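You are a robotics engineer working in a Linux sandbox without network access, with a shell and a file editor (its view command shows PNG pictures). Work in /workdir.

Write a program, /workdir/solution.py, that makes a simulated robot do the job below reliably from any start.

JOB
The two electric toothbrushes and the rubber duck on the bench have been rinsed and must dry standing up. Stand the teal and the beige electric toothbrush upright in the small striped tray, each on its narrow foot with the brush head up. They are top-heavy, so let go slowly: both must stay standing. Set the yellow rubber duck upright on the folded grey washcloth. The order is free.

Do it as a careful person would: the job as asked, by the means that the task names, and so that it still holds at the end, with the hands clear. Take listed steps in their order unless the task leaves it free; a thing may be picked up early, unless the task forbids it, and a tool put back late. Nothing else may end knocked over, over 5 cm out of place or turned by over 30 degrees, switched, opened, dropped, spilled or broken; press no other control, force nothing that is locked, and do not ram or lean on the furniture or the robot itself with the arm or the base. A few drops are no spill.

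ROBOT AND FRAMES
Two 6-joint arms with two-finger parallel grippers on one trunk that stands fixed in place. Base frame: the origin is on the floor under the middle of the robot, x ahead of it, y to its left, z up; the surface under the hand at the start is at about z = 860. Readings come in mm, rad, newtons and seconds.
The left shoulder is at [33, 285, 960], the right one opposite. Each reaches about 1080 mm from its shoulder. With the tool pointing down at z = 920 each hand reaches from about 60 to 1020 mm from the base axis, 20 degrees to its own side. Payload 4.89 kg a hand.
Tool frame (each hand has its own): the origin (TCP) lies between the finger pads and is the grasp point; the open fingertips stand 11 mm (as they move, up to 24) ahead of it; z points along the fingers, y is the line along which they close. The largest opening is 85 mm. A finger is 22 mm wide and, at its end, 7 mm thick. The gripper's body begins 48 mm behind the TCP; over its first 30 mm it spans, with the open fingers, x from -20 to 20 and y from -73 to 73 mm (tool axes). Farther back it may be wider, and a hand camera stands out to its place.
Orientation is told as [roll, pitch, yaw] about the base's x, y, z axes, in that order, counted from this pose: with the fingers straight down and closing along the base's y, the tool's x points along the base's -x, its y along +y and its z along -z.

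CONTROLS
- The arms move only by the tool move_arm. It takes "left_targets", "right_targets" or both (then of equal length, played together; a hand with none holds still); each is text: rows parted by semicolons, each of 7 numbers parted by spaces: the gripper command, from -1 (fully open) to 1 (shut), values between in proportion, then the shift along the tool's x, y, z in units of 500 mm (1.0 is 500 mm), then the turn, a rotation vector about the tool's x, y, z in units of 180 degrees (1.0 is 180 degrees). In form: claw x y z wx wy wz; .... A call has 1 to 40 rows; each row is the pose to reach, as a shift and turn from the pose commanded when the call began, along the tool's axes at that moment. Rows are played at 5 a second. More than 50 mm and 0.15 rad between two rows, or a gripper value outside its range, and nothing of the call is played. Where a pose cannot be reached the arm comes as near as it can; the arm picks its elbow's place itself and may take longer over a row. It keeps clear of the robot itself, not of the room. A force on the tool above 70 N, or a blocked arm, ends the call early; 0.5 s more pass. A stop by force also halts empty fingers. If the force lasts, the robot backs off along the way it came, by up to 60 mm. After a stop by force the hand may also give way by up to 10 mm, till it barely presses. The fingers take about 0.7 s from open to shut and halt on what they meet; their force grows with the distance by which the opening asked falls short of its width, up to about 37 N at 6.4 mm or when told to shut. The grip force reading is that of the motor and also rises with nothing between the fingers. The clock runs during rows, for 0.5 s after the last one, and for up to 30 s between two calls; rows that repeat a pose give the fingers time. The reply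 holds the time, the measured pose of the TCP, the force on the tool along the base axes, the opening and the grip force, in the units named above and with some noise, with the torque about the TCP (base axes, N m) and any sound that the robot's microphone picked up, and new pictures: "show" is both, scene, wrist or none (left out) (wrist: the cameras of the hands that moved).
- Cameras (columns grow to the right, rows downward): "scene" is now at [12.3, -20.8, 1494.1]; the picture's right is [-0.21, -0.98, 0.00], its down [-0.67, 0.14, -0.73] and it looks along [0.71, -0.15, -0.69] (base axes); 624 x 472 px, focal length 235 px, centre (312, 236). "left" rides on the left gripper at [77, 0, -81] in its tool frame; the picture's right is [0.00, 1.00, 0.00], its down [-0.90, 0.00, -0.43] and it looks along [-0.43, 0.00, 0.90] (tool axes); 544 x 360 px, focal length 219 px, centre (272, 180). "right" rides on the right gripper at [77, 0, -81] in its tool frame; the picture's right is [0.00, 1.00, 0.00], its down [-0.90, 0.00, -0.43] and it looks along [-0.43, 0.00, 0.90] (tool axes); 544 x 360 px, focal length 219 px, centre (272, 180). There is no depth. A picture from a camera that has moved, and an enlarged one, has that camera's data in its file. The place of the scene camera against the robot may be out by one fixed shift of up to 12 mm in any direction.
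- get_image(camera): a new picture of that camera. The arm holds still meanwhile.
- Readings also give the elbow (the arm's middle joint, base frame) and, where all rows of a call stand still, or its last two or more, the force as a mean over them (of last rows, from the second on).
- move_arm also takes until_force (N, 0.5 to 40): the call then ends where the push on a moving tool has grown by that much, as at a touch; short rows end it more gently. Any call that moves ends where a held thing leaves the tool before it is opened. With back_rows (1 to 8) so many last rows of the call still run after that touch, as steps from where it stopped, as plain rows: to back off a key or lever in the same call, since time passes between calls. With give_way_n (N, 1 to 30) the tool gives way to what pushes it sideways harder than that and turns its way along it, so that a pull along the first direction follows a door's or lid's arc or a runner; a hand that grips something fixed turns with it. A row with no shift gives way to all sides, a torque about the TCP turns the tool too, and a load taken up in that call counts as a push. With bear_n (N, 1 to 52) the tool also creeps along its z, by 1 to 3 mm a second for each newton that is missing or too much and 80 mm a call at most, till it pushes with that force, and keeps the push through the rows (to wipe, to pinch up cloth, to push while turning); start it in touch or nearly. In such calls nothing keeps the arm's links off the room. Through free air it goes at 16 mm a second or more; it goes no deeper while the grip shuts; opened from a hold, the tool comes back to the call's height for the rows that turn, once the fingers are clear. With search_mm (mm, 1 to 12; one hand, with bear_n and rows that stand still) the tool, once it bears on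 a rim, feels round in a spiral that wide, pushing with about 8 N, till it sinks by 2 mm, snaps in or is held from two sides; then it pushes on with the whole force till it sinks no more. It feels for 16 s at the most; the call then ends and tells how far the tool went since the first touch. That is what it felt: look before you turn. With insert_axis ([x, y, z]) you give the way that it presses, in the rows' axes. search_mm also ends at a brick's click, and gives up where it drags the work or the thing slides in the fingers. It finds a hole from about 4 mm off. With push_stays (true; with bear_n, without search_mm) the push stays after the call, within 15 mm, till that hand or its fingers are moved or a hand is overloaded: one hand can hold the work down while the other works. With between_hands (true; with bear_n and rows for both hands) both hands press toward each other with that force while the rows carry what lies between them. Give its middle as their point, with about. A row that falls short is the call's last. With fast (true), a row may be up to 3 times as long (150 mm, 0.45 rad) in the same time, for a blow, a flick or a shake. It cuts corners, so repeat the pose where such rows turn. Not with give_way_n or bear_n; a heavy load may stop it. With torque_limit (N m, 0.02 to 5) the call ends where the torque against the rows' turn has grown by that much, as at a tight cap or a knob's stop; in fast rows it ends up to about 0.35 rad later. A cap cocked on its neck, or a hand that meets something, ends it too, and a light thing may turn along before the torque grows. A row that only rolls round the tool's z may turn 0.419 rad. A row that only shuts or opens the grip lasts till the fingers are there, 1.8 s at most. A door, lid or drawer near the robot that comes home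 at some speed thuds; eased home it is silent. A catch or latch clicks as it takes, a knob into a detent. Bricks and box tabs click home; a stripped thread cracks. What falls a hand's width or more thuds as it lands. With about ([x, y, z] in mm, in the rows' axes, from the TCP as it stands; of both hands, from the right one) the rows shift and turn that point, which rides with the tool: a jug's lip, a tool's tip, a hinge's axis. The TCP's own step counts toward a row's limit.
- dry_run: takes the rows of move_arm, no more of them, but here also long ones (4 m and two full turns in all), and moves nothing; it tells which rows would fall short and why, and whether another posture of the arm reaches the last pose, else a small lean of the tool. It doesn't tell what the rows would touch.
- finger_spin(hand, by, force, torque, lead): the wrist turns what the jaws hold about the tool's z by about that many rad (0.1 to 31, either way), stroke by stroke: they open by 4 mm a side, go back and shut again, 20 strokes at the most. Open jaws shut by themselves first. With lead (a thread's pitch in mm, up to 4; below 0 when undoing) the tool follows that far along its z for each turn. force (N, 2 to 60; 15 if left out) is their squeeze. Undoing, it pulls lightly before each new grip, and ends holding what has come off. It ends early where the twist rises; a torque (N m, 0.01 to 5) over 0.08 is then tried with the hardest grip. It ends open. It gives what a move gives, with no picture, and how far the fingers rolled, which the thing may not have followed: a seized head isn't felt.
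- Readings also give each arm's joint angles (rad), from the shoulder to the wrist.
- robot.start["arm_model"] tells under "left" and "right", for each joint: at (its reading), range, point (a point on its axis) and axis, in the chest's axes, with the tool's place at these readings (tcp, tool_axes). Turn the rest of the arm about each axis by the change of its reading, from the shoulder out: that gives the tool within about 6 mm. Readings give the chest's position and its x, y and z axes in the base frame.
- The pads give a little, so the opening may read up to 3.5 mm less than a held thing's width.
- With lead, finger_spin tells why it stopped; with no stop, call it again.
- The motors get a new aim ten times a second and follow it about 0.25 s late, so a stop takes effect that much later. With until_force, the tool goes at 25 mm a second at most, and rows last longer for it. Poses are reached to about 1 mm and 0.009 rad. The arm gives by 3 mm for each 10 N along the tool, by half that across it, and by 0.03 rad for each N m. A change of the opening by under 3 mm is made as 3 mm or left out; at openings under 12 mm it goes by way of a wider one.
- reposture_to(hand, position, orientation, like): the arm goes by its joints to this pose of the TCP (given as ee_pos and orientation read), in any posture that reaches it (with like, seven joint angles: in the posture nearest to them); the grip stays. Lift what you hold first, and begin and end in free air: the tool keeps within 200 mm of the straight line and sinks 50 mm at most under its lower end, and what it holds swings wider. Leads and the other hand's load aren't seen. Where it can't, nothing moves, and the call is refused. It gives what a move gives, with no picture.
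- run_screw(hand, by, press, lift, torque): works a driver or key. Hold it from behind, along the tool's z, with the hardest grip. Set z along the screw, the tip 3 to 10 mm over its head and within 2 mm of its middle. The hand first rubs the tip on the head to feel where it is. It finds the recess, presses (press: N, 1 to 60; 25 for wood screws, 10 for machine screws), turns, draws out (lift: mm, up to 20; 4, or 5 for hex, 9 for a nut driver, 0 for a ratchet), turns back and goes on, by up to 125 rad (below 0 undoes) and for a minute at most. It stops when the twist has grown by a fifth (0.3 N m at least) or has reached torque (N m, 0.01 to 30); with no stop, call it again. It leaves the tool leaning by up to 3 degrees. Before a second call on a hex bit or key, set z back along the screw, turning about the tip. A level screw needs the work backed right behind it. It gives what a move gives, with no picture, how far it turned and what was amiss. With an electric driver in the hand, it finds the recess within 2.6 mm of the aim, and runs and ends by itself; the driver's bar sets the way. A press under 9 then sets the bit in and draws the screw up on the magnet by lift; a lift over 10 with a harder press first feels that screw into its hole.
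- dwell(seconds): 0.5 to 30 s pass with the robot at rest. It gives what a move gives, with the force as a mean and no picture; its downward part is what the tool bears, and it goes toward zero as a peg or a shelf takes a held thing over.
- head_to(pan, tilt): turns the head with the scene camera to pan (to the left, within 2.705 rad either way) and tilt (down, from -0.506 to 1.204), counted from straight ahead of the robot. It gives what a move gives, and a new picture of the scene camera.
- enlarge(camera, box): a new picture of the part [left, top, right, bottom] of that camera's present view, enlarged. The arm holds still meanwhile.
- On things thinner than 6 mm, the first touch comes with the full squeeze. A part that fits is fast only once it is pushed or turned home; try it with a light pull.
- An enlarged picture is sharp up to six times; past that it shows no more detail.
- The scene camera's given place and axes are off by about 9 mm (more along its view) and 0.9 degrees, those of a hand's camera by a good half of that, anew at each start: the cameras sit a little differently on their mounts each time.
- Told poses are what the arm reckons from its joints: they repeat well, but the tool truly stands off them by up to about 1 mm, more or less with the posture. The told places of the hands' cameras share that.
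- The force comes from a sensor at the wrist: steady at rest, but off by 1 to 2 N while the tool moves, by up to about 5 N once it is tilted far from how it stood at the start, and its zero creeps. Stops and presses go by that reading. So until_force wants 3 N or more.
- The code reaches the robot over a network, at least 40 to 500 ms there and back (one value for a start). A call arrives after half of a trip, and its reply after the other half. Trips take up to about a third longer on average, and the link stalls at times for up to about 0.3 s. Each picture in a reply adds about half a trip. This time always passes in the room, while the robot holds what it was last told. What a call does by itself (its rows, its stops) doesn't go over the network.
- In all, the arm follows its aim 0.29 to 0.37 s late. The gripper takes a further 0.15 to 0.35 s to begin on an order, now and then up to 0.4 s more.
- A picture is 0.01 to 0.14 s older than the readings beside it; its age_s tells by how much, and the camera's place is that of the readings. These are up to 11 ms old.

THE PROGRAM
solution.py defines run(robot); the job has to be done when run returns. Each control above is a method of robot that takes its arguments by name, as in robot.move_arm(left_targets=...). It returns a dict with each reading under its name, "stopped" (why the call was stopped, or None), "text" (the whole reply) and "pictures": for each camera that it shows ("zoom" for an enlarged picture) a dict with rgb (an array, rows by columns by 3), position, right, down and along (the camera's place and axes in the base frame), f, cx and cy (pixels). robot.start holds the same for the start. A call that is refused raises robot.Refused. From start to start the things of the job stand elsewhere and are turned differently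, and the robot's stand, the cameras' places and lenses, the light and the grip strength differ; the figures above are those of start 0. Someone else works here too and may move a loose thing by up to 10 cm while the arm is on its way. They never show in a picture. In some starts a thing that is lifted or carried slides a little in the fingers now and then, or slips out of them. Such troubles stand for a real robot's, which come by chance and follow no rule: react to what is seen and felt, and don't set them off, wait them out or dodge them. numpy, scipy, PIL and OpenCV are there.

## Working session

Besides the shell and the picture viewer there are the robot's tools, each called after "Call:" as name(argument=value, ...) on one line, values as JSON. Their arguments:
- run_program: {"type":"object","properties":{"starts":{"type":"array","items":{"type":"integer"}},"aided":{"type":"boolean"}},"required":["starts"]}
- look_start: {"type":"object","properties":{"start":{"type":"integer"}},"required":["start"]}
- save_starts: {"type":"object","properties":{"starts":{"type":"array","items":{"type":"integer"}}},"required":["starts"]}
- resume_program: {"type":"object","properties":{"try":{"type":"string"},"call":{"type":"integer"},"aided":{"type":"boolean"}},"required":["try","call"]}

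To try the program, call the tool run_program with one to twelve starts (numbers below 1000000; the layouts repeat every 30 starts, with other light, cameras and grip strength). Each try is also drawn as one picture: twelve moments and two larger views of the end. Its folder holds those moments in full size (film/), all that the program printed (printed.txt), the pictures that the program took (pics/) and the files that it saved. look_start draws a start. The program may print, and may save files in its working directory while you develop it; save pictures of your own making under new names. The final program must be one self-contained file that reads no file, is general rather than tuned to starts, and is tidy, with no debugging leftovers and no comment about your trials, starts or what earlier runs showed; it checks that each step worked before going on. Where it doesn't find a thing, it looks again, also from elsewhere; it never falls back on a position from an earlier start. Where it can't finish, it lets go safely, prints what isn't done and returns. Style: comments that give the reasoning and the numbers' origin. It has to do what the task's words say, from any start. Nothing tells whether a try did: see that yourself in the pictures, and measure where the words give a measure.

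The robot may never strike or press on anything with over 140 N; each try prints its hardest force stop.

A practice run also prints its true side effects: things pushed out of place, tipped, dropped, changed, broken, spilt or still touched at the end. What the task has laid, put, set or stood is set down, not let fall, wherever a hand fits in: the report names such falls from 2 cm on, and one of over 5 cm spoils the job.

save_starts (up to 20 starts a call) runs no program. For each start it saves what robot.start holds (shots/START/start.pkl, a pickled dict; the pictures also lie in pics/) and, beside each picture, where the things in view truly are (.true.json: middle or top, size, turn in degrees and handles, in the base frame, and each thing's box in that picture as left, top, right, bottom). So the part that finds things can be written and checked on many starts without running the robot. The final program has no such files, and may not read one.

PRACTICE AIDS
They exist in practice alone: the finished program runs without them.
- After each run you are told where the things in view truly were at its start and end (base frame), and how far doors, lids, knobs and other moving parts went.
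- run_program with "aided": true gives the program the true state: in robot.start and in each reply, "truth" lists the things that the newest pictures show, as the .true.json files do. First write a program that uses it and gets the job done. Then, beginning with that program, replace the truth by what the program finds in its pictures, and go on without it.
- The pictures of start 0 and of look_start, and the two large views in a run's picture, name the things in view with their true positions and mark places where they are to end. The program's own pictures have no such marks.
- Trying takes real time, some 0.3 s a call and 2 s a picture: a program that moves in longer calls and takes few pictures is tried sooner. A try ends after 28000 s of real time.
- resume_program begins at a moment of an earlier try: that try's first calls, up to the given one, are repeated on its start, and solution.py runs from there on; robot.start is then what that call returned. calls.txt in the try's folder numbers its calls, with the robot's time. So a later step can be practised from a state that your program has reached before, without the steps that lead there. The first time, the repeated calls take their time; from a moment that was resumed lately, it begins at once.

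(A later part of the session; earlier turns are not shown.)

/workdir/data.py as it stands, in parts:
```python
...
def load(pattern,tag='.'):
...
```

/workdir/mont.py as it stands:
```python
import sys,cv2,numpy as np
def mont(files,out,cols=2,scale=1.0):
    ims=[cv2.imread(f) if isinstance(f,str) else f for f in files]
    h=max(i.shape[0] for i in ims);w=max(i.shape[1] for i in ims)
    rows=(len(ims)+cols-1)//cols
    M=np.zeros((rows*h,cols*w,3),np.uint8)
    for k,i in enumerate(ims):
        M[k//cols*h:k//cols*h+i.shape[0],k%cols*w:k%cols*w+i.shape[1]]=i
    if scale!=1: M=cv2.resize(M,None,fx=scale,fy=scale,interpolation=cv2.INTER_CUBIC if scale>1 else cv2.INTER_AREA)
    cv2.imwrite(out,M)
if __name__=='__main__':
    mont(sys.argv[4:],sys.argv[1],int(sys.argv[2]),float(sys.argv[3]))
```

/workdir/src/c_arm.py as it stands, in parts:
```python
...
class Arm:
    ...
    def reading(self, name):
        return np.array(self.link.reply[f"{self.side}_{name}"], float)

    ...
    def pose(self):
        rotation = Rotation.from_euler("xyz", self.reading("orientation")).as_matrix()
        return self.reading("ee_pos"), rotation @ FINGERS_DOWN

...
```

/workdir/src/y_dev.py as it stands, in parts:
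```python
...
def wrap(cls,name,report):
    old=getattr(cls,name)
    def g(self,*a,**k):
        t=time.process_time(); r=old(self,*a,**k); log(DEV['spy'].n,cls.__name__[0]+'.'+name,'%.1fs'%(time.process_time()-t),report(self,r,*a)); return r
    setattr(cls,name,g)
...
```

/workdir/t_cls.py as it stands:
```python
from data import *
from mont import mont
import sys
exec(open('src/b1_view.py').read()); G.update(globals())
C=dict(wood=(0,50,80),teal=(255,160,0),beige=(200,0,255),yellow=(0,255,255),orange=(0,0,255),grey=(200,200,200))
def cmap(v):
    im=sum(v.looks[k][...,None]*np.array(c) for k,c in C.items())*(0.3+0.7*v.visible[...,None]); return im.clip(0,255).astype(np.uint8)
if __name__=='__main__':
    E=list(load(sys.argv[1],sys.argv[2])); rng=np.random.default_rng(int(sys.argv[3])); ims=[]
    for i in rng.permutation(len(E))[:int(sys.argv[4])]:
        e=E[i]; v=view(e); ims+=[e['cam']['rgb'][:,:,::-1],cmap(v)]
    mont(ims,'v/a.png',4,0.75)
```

```bash
cd /workdir && ls runs | tail -20 && sed -n 38,52p runs/023_start121/calls.txt | cut -c1-220; cat runs/023_start121/printed.txt | head; echo; cat src/y_dev.py src/z_drop.py
```

```text
021_start65
021_start80
022_start65
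022_start70
022_start74
022_start80
022_start81
022_start82
022_start83
022_start84
023_start120
023_start121
023_start122
023_start123
023_start124
023_start125
023_start126
023_start127
023_start128
023_start129
38 65.7 s move_arm
39 65.8 s get_image
40 67.8 s move_arm
41 69.1 s move_arm
42 70.6 s move_arm
43 73.0 s move_arm
44 79.7 s move_arm
45 82.6 s move_arm
46 84.5 s move_arm
47 86.2 s move_arm
48 87.1 s move_arm
49 88.1 s move_arm
50 89.0 s move_arm
51 90.0 s move_arm
52 90.9 s move_arm
Setback: the right arm fell short.
Setback: the right arm fell short.
Setback: the right arm fell short.
Setback: the right arm fell short.
Setback: the right arm fell short.
Setback: the right arm fell short.
Setback: the right arm fell short.
Setback: the right arm fell short.
Setback: the right arm fell short.
Setback: the right arm fell short.



# ======================= DEV ONLY =======================
import pickle, builtins, sys, time, traceback
LOG=[]; DEV={}
def log(*a):
    with open('log.txt','a') as f: builtins.print(*a,file=f)
def print(*a): log('#',DEV['spy'].n,*a); builtins.print(str(a[0])[:90])
def parse(truth,prev):
    out={}
    hs=[np.array(t['centre']) for t in truth if t['name']=='toothbrush head']
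    bs=[t for t in truth if t['name']=='electric toothbrush']
    for i,t in enumerate(bs):
        c=np.array(t['centre'])
        if len(bs)==2: name=('beige','teal')[i]
        elif 'teal' in prev and 'beige' in prev: name=min(('beige','teal'),key=lambda k:np.linalg.norm(prev[k][0]-c))
        else: name='teal' if c[1]>130 else 'beige'
        h=[h for h in hs if abs(np.linalg.norm(h-c)-111.5)<3]
        if h: ax=unit(h[0]-c)
        elif t['tilt']<5: ax=UP
        elif name in prev and np.linalg.norm(prev[name][0]-c)<6: ax=prev[name][1]
        else: ax=heading(t['yaw']-90)*np.sin(np.radians(t['tilt']))+UP*np.cos(np.radians(t['tilt']))
        out[name]=(c,ax,t['tilt'],bool(h))
    for t in truth:
        k={'rubber duck':'duck','folded washcloth':'cloth','striped tray':'tray','trinket tray':'tray'}.get(t['name'])
        if t['name']=='trinket tray': out.setdefault(k,(at_height(t.get('centre') or t['top'],875),t['yaw'],0))
        elif k: out[k]=(np.array(t['centre']),t['yaw'],t['tilt'])
    return out
class Spy:
    def __init__(s,robot): s.r=robot; s.start=robot.start; s.Refused=robot.Refused; s.n=0; s.state=dict(robot.start); s.W=parse(robot.start.get('truth') or [],{})
    def __getattr__(s,name):
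        def f(**kw):
            r=getattr(s.r,name)(**kw); s.n+=1; s.state.update(r)
            if r.get('stopped'): log('   #',s.n,'STOP',r['stopped'][:90])
            for l in r['text'].split('\n'):
                if 'heard' in l: log('   #',s.n,l)
            s.W.update(parse(r.get('truth') or [],s.W))
            fr=sys._getframe(1); names=[]; thing=''
            while fr:
                if fr.f_code.co_name not in('call','f','g','run','attempt','hand_view','enlarged','put_away','<listcomp>') and 'self' in fr.f_locals: names.append(fr.f_code.co_name)
                if fr.f_code.co_name=='put_away': thing=key(fr.f_locals['thing'])
                if fr.f_code.co_name=='run': break
                fr=fr.f_back
            for c,p in (r.get('pictures') or {}).items():
                job=DEV.get('job')
                LOG.append(dict(n=s.n,tag=thing+':'+'/'.join(names[::-1]),name=c,src=kw.get('camera',c),cam={k:v for k,v in p.items() if k!='rgb'},truth=r.get('truth'),belief={key(t):t.pose for t in job.bench.things} if job else {},state={k:v for k,v in s.state.items() if k not in('pictures','truth','text','arm_model')}))
            return r
        return f
def key(t): return {'rubber':'duck','striped':'tray','washcloth':'cloth'}.get(t.name.split()[0],t.name.split()[0])
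def errs(*things):
    W=DEV['spy'].W; out=[]
    for t in things:
        k=key(t)
        if t.pose is None: out.append(k+' NONE')
        elif k not in W: out.append(f'{k} @{t.centre.round()}'+(f' up{t.axis[2]:.2f} b{bearing(t.axis):.0f}' if k in('teal','beige') else ''))
        elif k in('teal','beige'): out.append(f'{k} {(t.centre-W[k][0]).round()} {angle_between(t.axis,W[k][1]):.1f}')
        else:
            m=dict(duck=360,tray=180,cloth=180)[k]; out.append(f'{k} {(t.pose[0]+dict(duck=37.5,tray=15,cloth=10.5)[k]*UP-W[k][0]).round()} {(bearing(t.pose[1][:,0])-W[k][1]+m/2)%m-m/2:.0f}')
    return ' | '.join(out).replace('. ',' ').replace('.]',']').replace('  ',' ')
def wrap(cls,name,report):
    old=getattr(cls,name)
    def g(self,*a,**k):
        t=time.process_time(); r=old(self,*a,**k); log(DEV['spy'].n,cls.__name__[0]+'.'+name,'%.1fs'%(time.process_time()-t),report(self,r,*a)); return r
    setattr(cls,name,g)
gs=lambda g: g and f'{g.arm.side} cost {g.cost:.0f} lean {np.degrees(np.arcsin(-g.held[1][2,2].clip(-1,1))):.0f} open {g.opening} s {inverse(g.held)[0][2]+12*g.held[1][2,2]:.0f}'
wrap(Bench,'survey',lambda s,r:errs(*s.things))
wrap(Job,'look_down_on',lambda s,r,p:errs(*s.bench.things)+' missing '+str([key(t) for t in r[2]]))
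wrap(Thing,'triangulate',lambda s,r,v:errs(s)+' z %.0f tilt %.0f'%(s.centre[2],angle_between(s.pose[1][:,2],UP)))
wrap(Job,'gauge',lambda s,r,a,v,b:errs(b)+' z %.0f'%b.centre[2])
wrap(Planner,'relay',lambda s,r,t:f'{r[0]:.0f} {gs(r[1])} {r[2] and (place(r[2],t.middle)-t.centre).round()} {r[2] and round(bearing(r[2][1][:,2]))}')
wrap(Load,'take',lambda s,r:gs(s.grip)+f' opening {s.arm.opening}')
wrap(Load,'measure',lambda s,r,v:errs(s.thing)+' -> '+(s.check_hold() or errs(s.thing)))
wrap(Job,'still_there',lambda s,r,h,a,v:errs(h)+f' {r}')
wrap(Load,'let_go',lambda s,r,w:f'{s.thing.pose[0].round(1)} heading {bearing(s.arm.aim[1][:,1])-90:.0f}')
wrap(Job,'confirm',lambda s,r,a,t:errs(t))
def run(robot):
    np.set_printoptions(precision=1,suppress=True)
    DEV['spy']=spy=Spy(robot)
    try:
        DEV['job']=job=Job(spy); log('start',errs(*job.bench.things),list(job.bench.mounts))
        if 'prelude' in globals(): prelude(job,spy)
        job.run(); log('END t',spy.state['time'],{k:(v[0],v[2]) for k,v in spy.W.items()})
    except Exception: log(traceback.format_exc()); builtins.print(traceback.format_exc()[-400:])
    finally: pickle.dump(LOG,open('log.pkl','wb'))
def prelude(job,spy):
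    import random
    rnd=random.Random(int(spy.start['left_ee_pos'][0]*10))
    plan={'duck':(2,rnd.uniform(.1,.6)),'beige':(rnd.choice((1,2)),rnd.uniform(.5,1)),'teal':(2,rnd.uniform(.3,1))}
    count={}
    old=Load.carry
    def carry(self,*w,step=25):
        k=key(self.thing)
        if sys._getframe(1).f_code.co_name=='deliver':
            count[k]=count.get(k,0)+1
            if count[k]==plan[k][0]:
                arm=self.arm; ps=glide([arm.aim,*w],self.held[0],5); n=max(1,int(len(ps)*plan[k][1]))
                old(self,ps[n-1]); arm.grip(85,85,85,85,85,85,85,85,85,85); arm.asked_opening=85; spy.get_image(camera='scene')
                log('DROP',k,plan[k],spy.W.get(k)); raise Setback('staged drop '+k)
        old(self,*w,step=step)
    Load.carry=carry
```

```bash
cd /workdir && cat build.py && python3 build.py y_dev
```

```text
import sys
parts=['a_head','b1_view','b2_things','c_arm','d_bench','e_plan','f_job']+sys.argv[1:]
open('/workdir/solution.py','w').write('\n\n\n'.join(open(f'/workdir/src/{p}.py').read().strip('\n') for p in parts)+'\n')
```

Call:
run_program(starts=[121,122], aided=true)

```text
start 121: the program ran to its end; ended at 220 s after 134 calls; force stops 0; side effects: none; picture: runs/024_start121/film.png
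truly, at the start (base frame, mm): electric toothbrush middle [754.0, -30.0, 877.0], turned 90.0 degrees; trinket tray top [618.0, 140.0, 864.0], turned -72.0 degrees; electric toothbrush middle [711.0, 285.0, 877.0], turned 90.0 degrees; rubber duck middle [551.0, -27.0, 898.0], turned 152.0 degrees; folded washcloth middle [588.0, -289.0, 870.0], turned -108.0 degrees; striped tray middle [618.0, 140.0, 875.0], turned -72.0 degrees; press-on nail stand middle [805.0, -300.0, 872.0], turned 90.0 degrees; gel brush middle [805.0, -138.0, 865.0], turned 96.0 degrees; makeup brush middle [795.0, 291.0, 866.0], turned 88.0 degrees; toothbrush head middle [822.0, 285.0, 880.0], turned 90.0 degrees; rechargeable battery middle [805.0, 130.0, 867.0], turned 110.0 degrees; press-on nail stand middle [885.0, -300.0, 872.0], turned 90.0 degrees; makeup brush middle [845.0, 291.0, 866.0], turned 93.0 degrees; toothbrush middle [805.0, -500.0, 868.0], turned 92.0 degrees; rechargeable battery middle [850.0, 130.0, 867.0], turned 100.0 degrees; gel polish pot middle [895.0, -180.0, 869.0], turned 90.0 degrees
truly, at the end (base frame, mm): electric toothbrush middle [611.0, 100.0, 939.0], turned 50.0 degrees; trinket tray top [618.0, 140.0, 864.0], turned -72.0 degrees; electric toothbrush middle [626.0, 178.0, 939.0], turned 52.0 degrees; rubber duck middle [586.0, -285.0, 919.0], turned 159.0 degrees; folded washcloth middle [588.0, -289.0, 870.0], turned -108.0 degrees
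truly, parts that move: nails drawer slides from 0 (shut) to 285 (open) mm: 0 at the start, 0 to 0 on the way, 0 at the end; dental drawer slides from 0 (shut) to 285 (open) mm: 0 at the start, 0 to 0 on the way, 0 at the end; nail lamp key slides from 0 (shut) to 2 (open) mm: -0 at the start, -0 to -0 on the way, -0 at the end; sunday lid turns from 0 (shut) to 120 (open) degrees: -0 at the start, -0 to -0 on the way, -0 at the end; saturday lid turns from 0 (shut) to 120 (open) degrees: -0 at the start, -0 to -0 on the way, -0 at the end; friday lid turns from 0 (shut) to 120 (open) degrees: -0 at the start, -0 to -0 on the way, -0 at the end; thursday lid turns from 0 (shut) to 120 (open) degrees: -0 at the start, -0 to -0 on the way, -0 at the end; wednesday lid turns from 0 (shut) to 120 (open) degrees: -0 at the start, -0 to -0 on the way, -0 at the end
Setback: the rubber duck is not where it was.
Setback: stopped in row 3 (right hand): the held thing left the tool.

start 122: the program ran to its end; ended at 174 s after 104 calls; force stops 0; side effects: none; picture: runs/024_start122/film.png
truly, at the start (base frame, mm): electric toothbrush middle [754.0, -30.0, 877.0], turned 90.0 degrees; trinket tray top [613.0, 122.0, 864.0], turned 92.0 degrees; electric toothbrush middle [711.0, 285.0, 877.0], turned 90.0 degrees; rubber duck middle [582.0, -156.0, 898.0], turned -83.0 degrees; folded washcloth middle [576.0, -439.0, 870.0], turned 20.0 degrees; striped tray middle [613.0, 122.0, 875.0], turned 92.0 degrees; gel brush middle [805.0, -138.0, 865.0], turned 96.0 degrees; press-on nail stand middle [805.0, -300.0, 872.0], turned 90.0 degrees; rechargeable battery middle [805.0, 130.0, 867.0], turned 110.0 degrees; makeup brush middle [795.0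, 291.0, 866.0], turned 88.0 degrees; toothbrush head middle [822.0, 285.0, 880.0], turned 90.0 degrees; rechargeable battery middle [850.0, 130.0, 867.0], turned 100.0 degrees; press-on nail stand middle [885.0, -300.0, 872.0], turned 90.0 degrees; gel polish pot middle [895.0, -180.0, 869.0], turned 90.0 degrees; makeup brush middle [845.0, 291.0, 866.0], turned 93.0 degrees; toothbrush head middle [866.0, -30.0, 880.0], turned 90.0 degrees
truly, at the end (base frame, mm): electric toothbrush middle [635.0, 89.0, 939.0], turned 134.0 degrees; trinket tray top [613.0, 122.0, 864.0], turned 92.0 degrees; electric toothbrush middle [592.0, 156.0, 939.0], turned 48.0 degrees; rubber duck middle [576.0, -442.0, 919.0], turned -83.0 degrees; folded washcloth middle [576.0, -439.0, 870.0], turned 20.0 degrees
truly, parts that move: nails drawer slides from 0 (shut) to 285 (open) mm: 0 at the start, 0 to 0 on the way, 0 at the end; dental drawer slides from 0 (shut) to 285 (open) mm: 0 at the start, 0 to 0 on the way, 0 at the end; nail lamp key slides from 0 (shut) to 2 (open) mm: -0 at the start, -0 to -0 on the way, -0 at the end; toothbrush power key slides from 0 (shut) to 2 (open) mm: 0.2 at the start, -0 to 0.2 on the way, -0 at the end; sunday lid turns from 0 (shut) to 120 (open) degrees: -0 at the start, -0 to -0 on the way, -0 at the end; saturday lid turns from 0 (shut) to 120 (open) degrees: -0 at the start, -0 to -0 on the way, -0 at the end; friday lid turns from 0 (shut) to 120 (open) degrees: -0 at the start, -0 to -0 on the way, -0 at the end; thursday lid turns from 0 (shut) to 120 (open) degrees: -0 at the start, -0 to -0 on the way, -0 at the end
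```

```bash
cd /workdir && cut -c1-200 runs/024_start121/log.txt; echo; cut -c1-200 runs/024_start122/log.txt; cat runs/023_start122/printed.txt; ls runs/023_start122 runs/023_start122/pics | head -80
```

```text
start duck [ 0 -2 -0] 2 | beige NONE | teal [ 2 -1 -0] 1.5 | tray [-1 -2 0] -0 | cloth [-3 2 0] 1 ['left', 'right']
5 B.survey 2.8s duck [ 0 -2 -0] 2 | beige [-1 -1 -0] 2.1 | teal [ 2 -1 -0] 1.5 | tray [-1 -2 0] -0 | cloth [-3 2 0] 1
7 J.look_down_on 0.1s duck [-2 1 -0] -2 | beige [ 1 1 -0] 1.7 | teal [ 2 2 -0] 2.9 | tray [-3 -0 0] -0 | cloth [-3 4 0] 1 missing []
8 J.gauge 0.1s duck [-2 1 -0] -0 z 879
# 11 Setback: the rubber duck is not where it was.
15 B.survey 0.6s duck [-2 -1 -0] 0 | beige [ 1 1 -0] 1.7 | teal [ 2 2 -0] 2.9 | tray [-3 -0 0] -0 | cloth [-3 4 0] 1
17 J.look_down_on 0.1s duck [-2 1 -0] -2 | beige [ 1 1 -0] 1.7 | teal [ 2 4 -0] 2.4 | tray [-2 0 0] -0 | cloth [-4 4 0] 0 missing []
18 J.gauge 0.1s duck [-2 1 -0] -1 z 879
25 L.take 0.1s right cost 14 lean 90 open 85.0 s 25 opening 67.8
27 J.still_there 0.0s cloth [-3 4 0] 1 True
29 J.still_there 0.0s cloth [-2 3 0] 1 True
32 L.let_go 0.0s [ 585.9 -285.6  881.4] heading -22
34 J.confirm 0.1s duck [-0 -1 -0] 2
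38 B.survey 0.2s duck [ 0 -1 -0] 2 | beige [ 1 1 -0] 1.7 | teal [ 2 4 -0] 2.4 | tray [-2 0 0] -0 | cloth [-2 3 0] 1
40 J.look_down_on 0.1s duck [ 0 -1 -0] 2 | beige [ 0 1 -0] 1.7 | teal [ 2 4 -0] 2.4 | tray [-2 0 0] -2 | cloth [-2 3 0] 1 missing []
44 T.triangulate 0.0s beige [-1 0 0] 0.6 z 877 tilt 88
44 J.gauge 0.2s beige [-1 1 -0] 0.1 z 876
44 P.relay 1.3s 33 right cost 16 lean -0 open 60 s 72 [-60.  60.   0.] 0
   # 51 STOP stopped in row 3 (right hand): the held thing left the tool; the commanded pose is now the
   # 51 heard: click, click
# 53 Setback: stopped in row 3 (right hand): the held thing left the tool.
57 B.survey 0.7s duck [ 0 -1 -0] 2 | beige [-2 -1 -0] 1.7 | teal [ 2 4 -0] 2.4 | tray [-2 0 0] -2 | cloth [-2 3 0] 1
59 J.look_down_on 0.1s duck [ 0 -1 -0] 2 | beige [-1 1 -0] 1.6 | teal [ 2 4 -0] 2.4 | tray [-2 1 0] -2 | cloth [-2 3 0] 1 missing []
63 T.triangulate 0.0s beige [-2 1 0] 0.7 z 877 tilt 88
63 J.gauge 0.2s beige [-2 1 -0] 0.2 z 876
63 P.relay 0.8s 28 right cost 16 lean 0 open 60 s 72 [-60.  60.   0.] 2
70 L.take 0.1s right cost 16 lean 0 open 60 s 72 opening 27.2
75 L.let_go 0.0s [609.5  24.4 874.9] heading 2
79 B.survey 0.2s duck [ 0 -1 -0] 2 | beige [-1 1 -0] 0.3 | teal [ 2 4 -0] 2.4 | tray [-2 1 0] -2 | cloth [-2 3 0] 1
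81 J.look_down_on 0.1s duck [ 0 -1 -0] 2 | beige [-1 -1 -0] 0.8 | teal [ 2 -1 -0] 1.7 | tray [-1 -1 0] -0 | cloth [-2 3 0] 1 missing []
82 J.gauge 0.1s beige [-1 -1 -0] 0.8 z 876
89 L.take 0.1s left cost 25 lean 30 open 60 s 72 opening 27.2
91 J.still_there 0.1s tray [ 0 -2 0] -1 True
93 J.still_there 0.1s tray [ 2 -2 0] -2 True
94 L.measure 0.1s beige [-0 -0 -1] 0.3 -> beige [-1 1 1] 1.3
   # 97 STOP stopped in row 12 (left hand): the force on the tool changed by as much as was asked; the 
99 L.let_go 0.0s [611.2 100.3 865.8] heading -40
101 J.confirm 0.0s beige [-0 0 2] 0.3
105 B.survey 0.2s duck [ 0 -1 -0] 2 | beige [-0 0 2] 0.3 | teal [ 2 -1 -0] 1.7 | tray [ 2 -2 0] -1 | cloth [-2 3 0] 1
107 J.look_down_on 0.1s duck [ 0 -1 -0] 2 | beige [-0 0 2] 0.3 | teal [-0 -1 -0] 1.7 | tray [-3 -1 0] 0 | cloth [-2 3 0] 1 missing []
111 T.triangulate 0.0s teal [-1 -1 1] 0.6 z 878 tilt 89
111 J.gauge 0.2s teal [-1 -1 -0] 0.1 z 876
118 L.take 0.1s left cost 13 lean 40 open 60 s 72 opening 27.2
120 J.still_there 0.0s tray [-1 -1 0] 0 True
122 J.still_there 0.0s tray [-1 -0 0] 0 True
123 L.measure 0.1s teal [1 0 1] 2.4 -> teal [ 1 -0 0] 0.4
   # 126 STOP stopped in row 12 (left hand): the force on the tool changed by as much as was asked; the 
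128 L.let_go 0.0s [626.7 177.8 864.3] heading -40
130 J.confirm 0.0s teal [ 0 -0 0] 0.9
134 B.survey 0.2s duck [ 0 -1 -0] 2 | beige [-0 0 2] 0.3 | teal [ 0 -0 0] 0.2 | tray [-1 -0 0] -1 | cloth [-2 3 0] 1
END t 219.1 {'beige': (array([611., 100., 939.]), 0), 'teal': (array([626., 178., 939.]), 0), 'tray': (array([618., 140., 875.]), 0), 'duck': (array([ 586., -285.,  919.]), 0), 'cloth': (array([ 588.,

start duck [ 1 -1 -0] 2 | beige [ 3 1 -0] 2.0 | teal [ 4 2 -0] 1.7 | tray [1 0 0] -0 | cloth [-1 -9 0] 0 ['left', 'right']
5 B.survey 2.9s duck [ 1 -1 -0] 2 | beige [ 3 1 -0] 2.0 | teal [ 4 2 -0] 1.7 | tray [1 0 0] -0 | cloth [-1 -9 0] 0
7 J.look_down_on 0.1s duck [ 1 -1 -0] 0 | beige [ 3 1 -0] 2.0 | teal [ 4 2 -0] 1.7 | tray [ 1 -5 0] -1 | cloth [-2 -7 0] -1 missing []
8 J.gauge 0.1s duck [ 1 -1 -0] -3 z 879
15 L.take 0.1s right cost 15 lean 90 open 85.0 s 25 opening 68.0
17 J.still_there 0.0s cloth [-1 -5 0] -1 True
19 J.still_there 0.0s cloth [-1 -4 0] -1 True
22 L.let_go 0.0s [ 575.9 -442.4  881.1] heading -84
24 J.confirm 0.1s duck [-0 -0 -0] 0
28 B.survey 0.2s duck [-0 -0 -0] 0 | beige [ 3 1 -0] 2.0 | teal [ 4 2 -0] 1.7 | tray [ 1 -5 0] -1 | cloth [-1 -4 0] -1
30 J.look_down_on 0.1s duck [-0 -0 -0] 0 | beige [ 3 -2 -0] 1.7 | teal [ 4 2 -0] 1.7 | tray [ 3 -4 0] -0 | cloth [-1 -4 0] -1 missing []
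31 J.gauge 0.1s beige [ 3 -2 -0] 0.1 z 876
31 P.relay 0.7s 31 right cost 16 lean -0 open 60 s 72 [-60.   0.   0.] 0
38 L.take 0.1s right cost 16 lean -0 open 60 s 72 opening 27.2
43 L.let_go 0.0s [621.7 -32.  875.1] heading -0
47 B.survey 0.2s duck [-0 -0 -0] 0 | beige [-1 1 -0] 0.6 | teal [ 4 2 -0] 1.7 | tray [ 3 -4 0] -0 | cloth [-1 -4 0] -1
49 J.look_down_on 0.1s duck [-1 -2 -0] -2 | beige [-0 -1 -0] 0.6 | teal [ 4 -2 -0] 2.4 | tray [ 1 -3 0] -1 | cloth [-1 -4 0] -1 missing []
50 J.gauge 0.1s beige [ 1 -1 -0] 0.6 z 876
57 L.take 0.1s right cost 25 lean 30 open 60 s 72 opening 27.2
59 J.still_there 1.2s tray [ 1 -3 0] -1 False
61 J.still_there 0.1s tray [ 1 -0 0] -1 True
63 J.still_there 0.1s tray [ 1 -0 0] -1 True
64 L.measure 0.1s beige [-1 1 -1] 0.6 -> beige [-2 -1 0] 1.6
   # 67 STOP stopped in row 13 (right hand): the force on the tool changed by as much as was asked; the
69 L.let_go 0.0s [634.4  88.3 864.4] heading 40
71 J.confirm 0.0s beige [-1 -1 0] 0.8
75 B.survey 0.2s duck [-1 -2 -0] -2 | beige [-1 -1 0] 0.3 | teal [ 4 -2 -0] 2.4 | tray [ 1 -0 0] -1 | cloth [-1 -4 0] -1
77 J.look_down_on 0.1s duck [-1 -2 -0] -2 | beige [-1 -1 0] 0.8 | teal [ 2 0 -0] 1.7 | tray [1 1 0] -1 | cloth [-1 -4 0] -1 missing []
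81 T.triangulate 0.0s teal [ 1 1 -0] 0.6 z 876 tilt 88
81 J.gauge 0.2s teal [ 1 1 -0] 0.1 z 876
88 L.take 0.1s left cost 13 lean 40 open 60 s 72 opening 27.2
90 J.still_there 0.1s tray [1 1 0] -0 True
92 J.still_there 0.0s tray [0 0 0] -0 True
93 L.measure 0.1s teal [ 0 -1 0] 0.1 -> teal [ 1 -0 -0] 0.4
   # 96 STOP stopped in row 13 (left hand): the force on the tool changed by as much as was asked; the 
98 L.let_go 0.0s [592.5 155.9 863.8] heading -40
100 J.confirm 0.0s teal [ 1 0 -0] 0.6
104 B.survey 0.2s duck [-1 -2 -0] -2 | beige [-1 -1 0] 0.3 | teal [ 1 0 -0] 0.1 | tray [0 0 0] -0 | cloth [-1 -4 0] -1
END t 173.8 {'beige': (array([635.,  89., 939.]), 0), 'teal': (array([592., 156., 939.]), 0), 'tray': (array([613., 122., 875.]), 0), 'duck': (array([ 576., -442.,  919.]), 0), 'cloth': (array([ 576.,
Setback: stopped in row 3 (right hand): the held thing left the tool.
Setback: stopped in row 10 (right hand): the held thing left the tool.
Setback: stopped in row 11 (right hand): the held thing left the tool.
Setback: stopped in row 3 (left hand): the held thing left the tool.
Setback: the striped tray is out of sight or does not stay in one place.
Setback: stopped in row 17 (left hand): the held thing left the tool.
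Setback: the teal toothbrush no longer stands in its place.
Setback: the teal toothbrush is nowhere to be seen.
Setback: the striped tray is out of sight or does not stay in one place.
Setback: the striped tray is out of sight or does not stay in one place.
Setback: the teal toothbrush is nowhere to be seen.
Setback: the striped tray is out of sight or does not stay in one place.
Setback: the striped tray is out of sight or does not stay in one place.
Setback: the striped tray is out of sight or does not stay in one place.
Setback: the striped tray is out of sight or does not stay in one place.
Setback: the teal toothbrush is nowhere to be seen.
Not done: the beige toothbrush does not stand in the striped tray.
Not done: the teal toothbrush does not stand in the striped tray.
runs/023_start122:
calls.txt
film
film.png
pics
printed.txt
solution.py

runs/023_start122/pics:
000_left.json
000_left.png
000_right.json
000_right.png
000_scene.json
000_scene.png
004_scene.json
004_scene.png
005_zoom.json
005_zoom.png
006_zoom.json
006_zoom.png
009_right.json
009_right.png
010_zoom.json
010_zoom.png
012_right.json
012_right.png
016_right.json
016_right.png
024_scene.json
024_scene.png
025_zoom.json
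025_zoom.png
026_zoom.json
026_zoom.png
028_right.json
028_right.png
029_zoom.json
029_zoom.png
032_right.json
032_right.png
036_right.json
036_right.png
045_scene.json
045_scene.png
046_zoom.json
046_zoom.png
047_zoom.json
047_zoom.png
049_right.json
049_right.png
050_zoom.json
050_zoom.png
053_right.json
053_right.png
057_right.json
057_right.png
062_right.json
062_right.png
064_right.json
064_right.png
070_right.json
070_right.png
073_scene.json
073_scene.png
074_zoom.json
074_zoom.png
075_zoom.json
075_zoom.png
077_right.json
077_right.png
078_zoom.json
078_zoom.png
081_right.json
081_right.png
084_right.json
084_right.png
096_scene.json
096_scene.png
097_zoom.json
```

Call:
save_starts(starts=[121,122])

```text
shots/121: start.pkl, pics/000_scene.true.json, pics/000_right.true.json, pics/000_left.true.json
shots/122: start.pkl, pics/000_scene.true.json, pics/000_right.true.json, pics/000_left.true.json
```

```bash
cd /workdir && ls runs/023_start122/pics | grep png | tr '\n' ' ' | cut -c1-1500; cat show.py
```

```text
000_left.png 000_right.png 000_scene.png 004_scene.png 005_zoom.png 006_zoom.png 009_right.png 010_zoom.png 012_right.png 016_right.png 024_scene.png 025_zoom.png 026_zoom.png 028_right.png 029_zoom.png 032_right.png 036_right.png 045_scene.png 046_zoom.png 047_zoom.png 049_right.png 050_zoom.png 053_right.png 057_right.png 062_right.png 064_right.png 070_right.png 073_scene.png 074_zoom.png 075_zoom.png 077_right.png 078_zoom.png 081_right.png 084_right.png 096_scene.png 097_zoom.png 098_zoom.png 100_right.png 101_zoom.png 104_right.png 107_right.png 116_scene.png 117_zoom.png 118_zoom.png 120_left.png 121_zoom.png 123_left.png 124_zoom.png 127_left.png 130_left.png 137_scene.png 138_zoom.png 139_zoom.png 141_left.png 142_zoom.png 144_left.png 145_zoom.png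 148_left.png 151_left.png 156_left.png 158_left.png 160_left.png 163_left.png 165_left.png 175_scene.png 176_zoom.png 177_zoom.png 179_left.png 180_zoom.png 182_left.png 183_zoom.png 185_left.png 189_left.png 196_scene.png 197_zoom.png 198_zoom.png 200_left.png 201_zoom.png 203_left.png 204_zoom.png 206_left.png 209_left.png 214_left.png 216_left.png 217_zoom.png 225_left.png 227_scene.png 228_zoom.png 229_zoom.png 231_left.png 232_zoom.png 234_left.png 235_zoom.png 238_right.png 241_right.png 252_scene.png 253_zoom.png 254_zoom.png 256_right.png 257_zoom.png 259_right.png 260_zoom.png 262_right.png 265_right.png 270_right.png 279_scene.png 280_zoom.png 281_zoom.png 283_left.png 286_right.png 288_right.png 291_left.png 293
# show.py RUN n1,n2.. [scale] : picture + class map with the belief held when it was taken
from t_find import *
from t_cls import cmap
ims=[]
for spec in sys.argv[2:]:
    run,ns=spec.split(':')
    for e in load('runs/'+run):
        if str(e['n']) in ns.split(','):
            v=view(e); F={k:p for k,p in e['belief'].items() if p is not None}; print(e['n'],e['tag'],e['file'])
            ims+=[v.rgb[:,:,::-1].astype(np.uint8),draw(v,F,cmap(v))]
mont(ims,'v/a.png',4,float(sys.argv[1]))
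```

```bash
cd /workdir && P=runs/023_start122/pics; python3 mont.py v/a.png 4 0.75 $P/100_right.png $P/120_left.png $P/121_zoom.png $P/130_left.png $P/141_left.png $P/142_zoom.png $P/151_left.png $P/156_left.png $P/179_left.png $P/189_left.png $P/200_left.png $P/231_left.png
```

```text
(no output)
```

View /workdir/v/a.png

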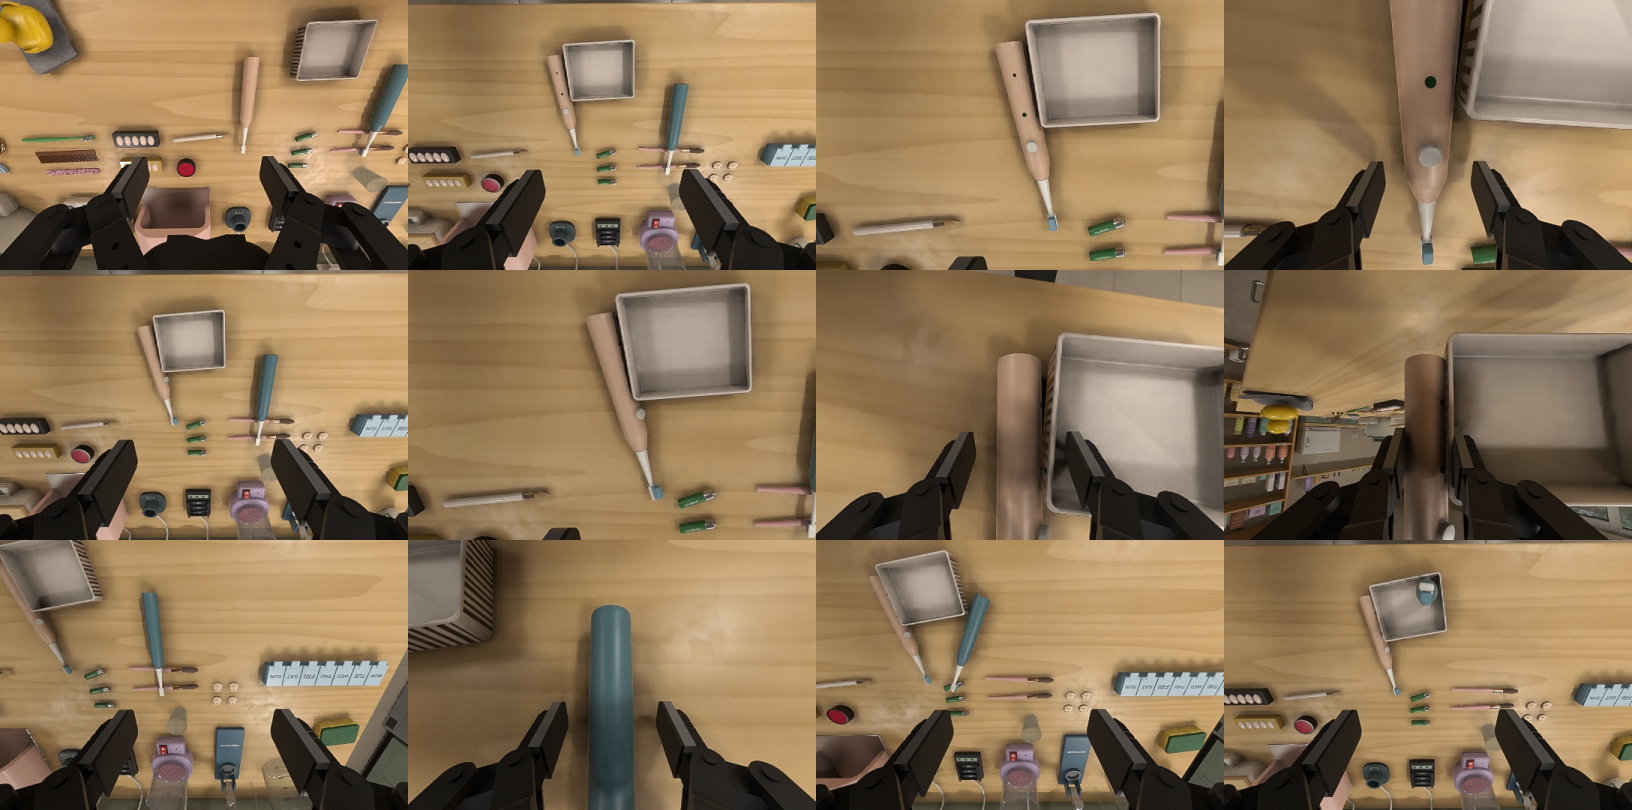

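```bash
cd /workdir && cat > mk_resume.py <<'E'
# usage: mk_resume.py START  -> src/z_resume.py with the start's data embedded (dev only)
import sys,pickle,base64,zlib,cv2
s=pickle.load(open(f'shots/{sys.argv[1]}/start.pkl','rb'))
s.pop('truth',None)
s['pictures'].pop('scene')
b=base64.b85encode(zlib.compress(pickle.dumps(s))).decode()
open('src/z_resume.py','w').write(f'''import base64,zlib
START=pickle.loads(zlib.decompress(base64.b85decode({b!r})))
_init=Spy.__init__
def _i(s,robot):
    _init(s,robot); s.now=dict(robot.start); s.start=START
Spy.__init__=_i
def prelude(job,spy):
    job.link.reply.update(spy.now)
    for a in job.arms: a.aim=a.pose; log(a.side,a.pose[0],a.reading('joint angles'),a.opening)
    wrap(Arm,'unwind',lambda s,r:str(s.reading('joint angles')))
    wrap(Job,'park',lambda s,r,a:str(a.reading('joint angles')))
''')
E
python3 mk_resume.py 122 && python3 build.py y_dev z_resume; sed -n '134,137p;224,227p' runs/023_start122/calls.txt
```

```text
134 243.4 s move_arm
135 243.6 s get_image
136 246.9 s move_arm
137 247.1 s get_image
224 420.8 s enlarge
225 422.7 s move_arm
226 422.9 s get_image
227 423.1 s enlarge
```

Call:
resume_program(try="023_start122", call=136, aided=true)

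```text
start 122: the program ran to its end; ended at 387 s after 84 calls; force stops 0; side effects: trinket tray was pushed out of place; picture: runs/026_start122/film.png
truly, at the start (base frame, mm): electric toothbrush middle [754.0, -30.0, 877.0], turned 90.0 degrees; trinket tray top [613.0, 122.0, 864.0], turned 92.0 degrees; electric toothbrush middle [711.0, 285.0, 877.0], turned 90.0 degrees; rubber duck middle [582.0, -156.0, 898.0], turned -83.0 degrees; folded washcloth middle [576.0, -439.0, 870.0], turned 20.0 degrees; striped tray middle [613.0, 122.0, 875.0], turned 92.0 degrees; gel brush middle [805.0, -138.0, 865.0], turned 96.0 degrees; press-on nail stand middle [805.0, -300.0, 872.0], turned 90.0 degrees; rechargeable battery middle [805.0, 130.0, 867.0], turned 110.0 degrees; makeup brush middle [795.0, 291.0, 866.0], turned 88.0 degrees; toothbrush head middle [822.0, 285.0, 880.0], turned 90.0 degrees; rechargeable battery middle [850.0, 130.0, 867.0], turned 100.0 degrees; press-on nail stand middle [885.0, -300.0, 872.0], turned 90.0 degrees; gel polish pot middle [895.0, -180.0, 869.0], turned 90.0 degrees; makeup brush middle [845.0, 291.0, 866.0], turned 93.0 degrees; toothbrush head middle [866.0, -30.0, 880.0], turned 90.0 degrees
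truly, at the end (base frame, mm): electric toothbrush middle [668.0, 153.0, 939.0], turned -19.0 degrees; trinket tray top [685.0, 189.0, 864.0], turned 32.0 degrees; electric toothbrush middle [703.0, 224.0, 939.0], turned 50.0 degrees; rubber duck middle [574.0, -439.0, 919.0], turned -85.0 degrees; folded washcloth middle [576.0, -439.0, 870.0], turned 20.0 degrees
truly, parts that move: nails drawer slides from 0 (shut) to 285 (open) mm: 0 at the start, 0 to 0 on the way, 0 at the end; dental drawer slides from 0 (shut) to 285 (open) mm: 0 at the start, 0 to 0 on the way, 0 at the end; toothbrush power key slides from 0 (shut) to 2 (open) mm: -0 at the start, -0 to 0.2 on the way, -0 at the end; sunday lid turns from 0 (shut) to 120 (open) degrees: -0 at the start, -0 to -0 on the way, -0 at the end; saturday lid turns from 0 (shut) to 120 (open) degrees: -0 at the start, -0 to -0 on the way, -0 at the end; friday lid turns from 0 (shut) to 120 (open) degrees: -0 at the start, -0 to -0 on the way, -0 at the end; thursday lid turns from 0 (shut) to 120 (open) degrees: -0 at the start, -0 to -0 on the way, -0 at the end; wednesday lid turns from 0 (shut) to 120 (open) degrees: -0 at the start, -0 to -0 on the way, -0 at the end
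```

```bash
cd /workdir && cut -c1-220 runs/026_start122/log.txt; sed -n '100,150p' runs/023_start122/calls.txt | tr '\n' ';'
```

```text
start duck [ 9 282 -22] 4 | beige [ 107 -162 -106] 88.4 | teal [ 4 2 -0] 1.7 | tray [-102 -52 -70] 62 | cloth [-1 -9 0] 0 ['left', 'right']
left [643.2 148.5 974.3] [-0.1  0.3  0.   2.1  3.   0.7 -0.9] 29.6
right [ 329.6 -559.5 1150.6] [-0.9 -0.5  0.   1.9  1.4  1.6 -0.9] 85.2
   # 1 heard: thud
1 J.park 0.0s [-0.9 -0.5  0.   1.9  1.4  1.6 -0.9]
1 J.park 0.0s [-0.9 -0.5  0.   1.9  1.4  1.6 -0.9]
4 B.survey 4.3s duck [ 2 -6 -0] 1 | beige [-1 0 2] 2.9 | teal [ 4 2 -0] 1.7 | tray [2 1 0] 0 | cloth [-1 -9 0] 0
4 J.park 0.0s [-0.9 -0.5  0.   1.9  1.4  1.6 -0.9]
6 J.look_down_on 0.1s duck [ 1 -1 -0] -3 | beige [-1 0 2] 2.9 | teal [ 4 2 -0] 1.7 | tray [2 1 0] 0 | cloth [-1 -9 0] 0 missing []
6 J.park 0.0s [-0.9 -0.5  0.   1.9  1.4  1.6 -0.9]
7 J.park 0.0s [-0.9 -0.5  0.   1.9  1.4  1.6 -0.9]
10 B.survey 0.2s duck [ 1 -1 -0] -3 | beige [-1 0 2] 2.9 | teal [ 4 2 -0] 1.7 | tray [2 1 0] 0 | cloth [-1 -9 0] 0
10 J.park 0.0s [-0.9 -0.5  0.   1.9  1.4  1.6 -0.9]
12 J.look_down_on 0.1s duck [ 1 -1 -0] -3 | beige [1 1 2] 1.2 | teal [ 3 2 -0] 2.0 | tray [1 2 0] -0 | cloth [-1 -9 0] 0 missing []
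13 J.gauge 0.1s beige [1 1 2] 2.5 z 876
13 J.park 0.0s [-0.9 -0.5  0.   1.9  1.4  1.6 -0.9]
20 L.take 0.1s left cost 16 lean 40 open 60 s 72 opening 27.2
22 J.still_there 0.0s tray [1 0 0] -0 True
24 J.still_there 0.1s tray [ 2 -0 0] -1 True
25 L.measure 0.1s beige [-3 2 1] 2.5 -> beige [ 0 -0 1] 0.7
   # 28 STOP stopped in row 12 (left hand): the force on the tool changed by as much as was asked; the 
30 L.let_go 0.0s [667.7 153.8 864.4] heading -40
32 J.confirm 0.0s beige [-0 1 0] 0.3
33 J.park 0.0s [-0.9 -0.5  0.   1.9  1.4  1.6 -0.9]
33 J.park 0.0s [-0.9 -0.5  0.   1.9  1.4  1.6 -0.9]
36 B.survey 0.2s duck [ 1 -1 -0] -3 | beige [-0 1 0] 0.2 | teal [ 3 2 -0] 2.0 | tray [ 2 -0 0] -1 | cloth [-1 -9 0] 0
36 J.park 0.0s [-0.9 -0.5  0.   1.9  1.4  1.6 -0.9]
38 J.look_down_on 0.1s duck [ 1 -1 -0] -3 | beige [0 5 0] 0.5 | teal [ 2 -0 -0] 1.7 | tray [1 1 0] -1 | cloth [-1 -9 0] 0 missing []
42 T.triangulate 0.0s teal [1 1 0] 0.6 z 877 tilt 88
42 J.gauge 0.2s teal [ 1 0 -0] 0.1 z 876
42 P.relay 0.4s 37 left cost 35 lean -0 open 58 s 133 [-80. 120.   0.] 0
42 J.park 0.0s [-0.9 -0.5  0.   1.9  1.4  1.6 -0.9]
49 L.take 0.1s left cost 35 lean -0 open 58 s 133 opening 25.2
54 L.let_go 0.0s [556.9 404.8 875.3] heading -0
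55 J.park 0.0s [-0.9 -0.5  0.   1.9  1.4  1.6 -0.9]
55 J.park 0.0s [-0.9 -0.5  0.   1.9  1.4  1.6 -0.9]
58 B.survey 0.2s duck [ 1 -1 -0] -3 | beige [-2 1 0] 0.2 | teal [4 1 0] 0.2 | tray [1 1 0] -1 | cloth [-1 -9 0] 0
58 J.park 0.0s [-0.9 -0.5  0.   1.9  1.4  1.6 -0.9]
60 J.look_down_on 0.1s duck [ 1 -1 -0] -3 | beige [-2 1 0] 0.7 | teal [1 1 0] 0.6 | tray [1 1 0] -1 | cloth [-1 -9 0] 0 missing []
61 J.gauge 0.0s teal [-0 1 -0] 0.6 z 876
61 J.park 0.0s [-0.9 -0.5  0.   1.9  1.4  1.6 -0.9]
68 L.take 0.1s left cost 12 lean 40 open 60 s 72 opening 27.2
70 J.still_there 0.1s tray [1 0 0] -0 True
72 J.still_there 0.1s tray [1 0 0] -0 True
73 L.measure 0.1s teal [ 1 0 -0] 0.1 -> teal [-0 1 -1] 1.7
   # 76 STOP stopped in row 13 (left hand): the force on the tool changed by as much as was asked; the 
78 L.let_go 0.0s [704.  223.9 864. ] heading -40
80 J.confirm 0.0s teal [ 1 -0 -0] 0.4
81 J.park 0.0s [-0.9 -0.5  0.   1.9  1.4  1.6 -0.9]
81 J.park 0.0s [-0.9 -0.5  0.   1.9  1.4  1.6 -0.9]
84 B.survey 0.2s duck [ 1 -1 -0] -3 | beige [-2 1 0] 0.2 | teal [ 1 -0 -0] 0.1 | tray [1 0 0] -0 | cloth [-1 -9 0] 0
END t 386.7 {'beige': (array([668., 153., 939.]), 0), 'teal': (array([703., 224., 939.]), 0), 'tray': (array([685., 189., 875.]), 0), 'duck': (array([ 574., -439.,  919.]), 0), 'cloth': (array([ 576., -439.,  870.]), 0)}
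100 180.8 s enlarge;101 183.7 s move_arm;102 183.8 s get_image;103 184.1 s enlarge;104 188.1 s move_arm;105 188.2 s get_image;106 189.6 s move_arm;107 192.2 s move_arm;108 192.4 s get_image;109 195.1 s move_arm;110 196.7 s move_arm;111 199.9 s move_arm;112 201.7 s move_arm;113 205.6 s move_arm;114 206.7 s head_to;115 206.9 s enlarge;116 207.2 s enlarge;117 211.2 s move_arm;118 211.3 s get_image;119 211.6 s enlarge;120 214.5 s move_arm;121 214.7 s get_image;122 214.9 s enlarge;123 218.8 s move_arm;124 219.0 s get_image;125 220.5 s move_arm;126 223.1 s move_arm;127 223.2 s get_image;128 230.0 s move_arm;129 231.4 s move_arm;130 236.3 s move_arm;131 236.4 s get_image;132 240.2 s move_arm;133 240.4 s get_image;134 243.4 s move_arm;135 243.6 s get_image;136 246.9 s move_arm;137 247.1 s get_image;138 251.2 s move_arm;139 251.3 s get_image;140 253.8 s move_arm;141 258.5 s move_arm;142 263.1 s move_arm;143 269.9 s move_arm;144 278.1 s move_arm;145 281.3 s move_arm;146 284.9 s move_arm;147 286.1 s head_to;148 286.3 s enlarge;149 286.6 s enlarge;150 290.6 s move_arm;
```

View /workdir/runs/026_start122/film.png

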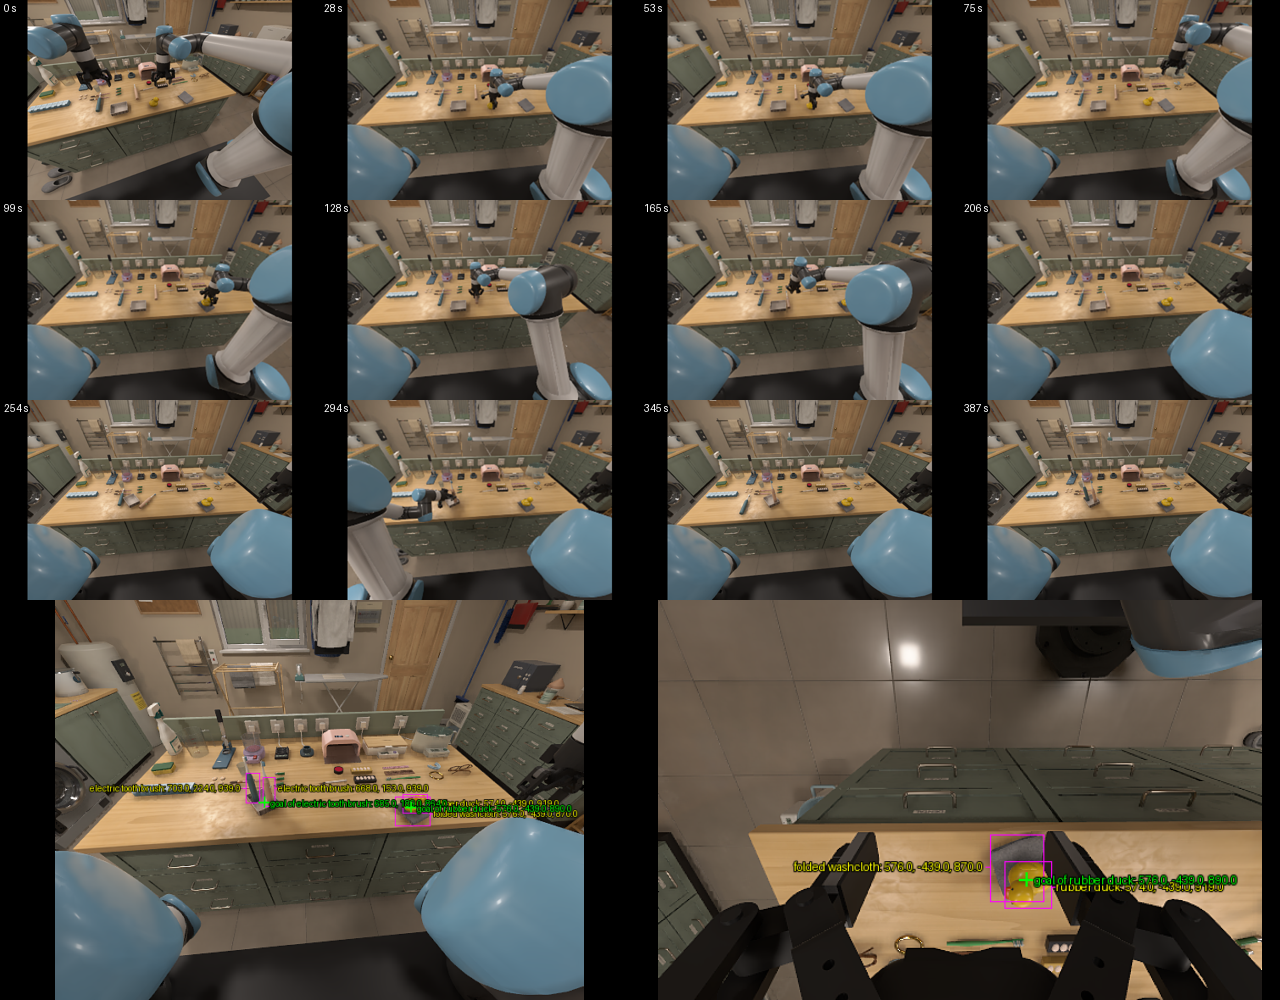

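```bash
cd /workdir && grep -n head_to runs/023_start122/calls.txt | tr '\n' ';'
```

```text
3:3 8.8 s head_to;19:19 38.9 s head_to;36:36 70.4 s head_to;59:59 109.0 s head_to;78:78 145.1 s head_to;95:95 174.9 s head_to;114:114 206.7 s head_to;147:147 286.1 s head_to;167:167 319.7 s head_to;196:196 362.5 s head_to;219:219 414.8 s head_to;244:244 476.5 s head_to;272:272 524.6 s head_to;305:305 603.5 s head_to;339:339 690.5 s head_to;367:367 736.6 s head_to;401:401 822.6 s head_to;435:435 915.0 s head_to;468:468 992.5 s head_to;501:501 1078.0 s head_to;529:529 1125.1 s head_to;
```

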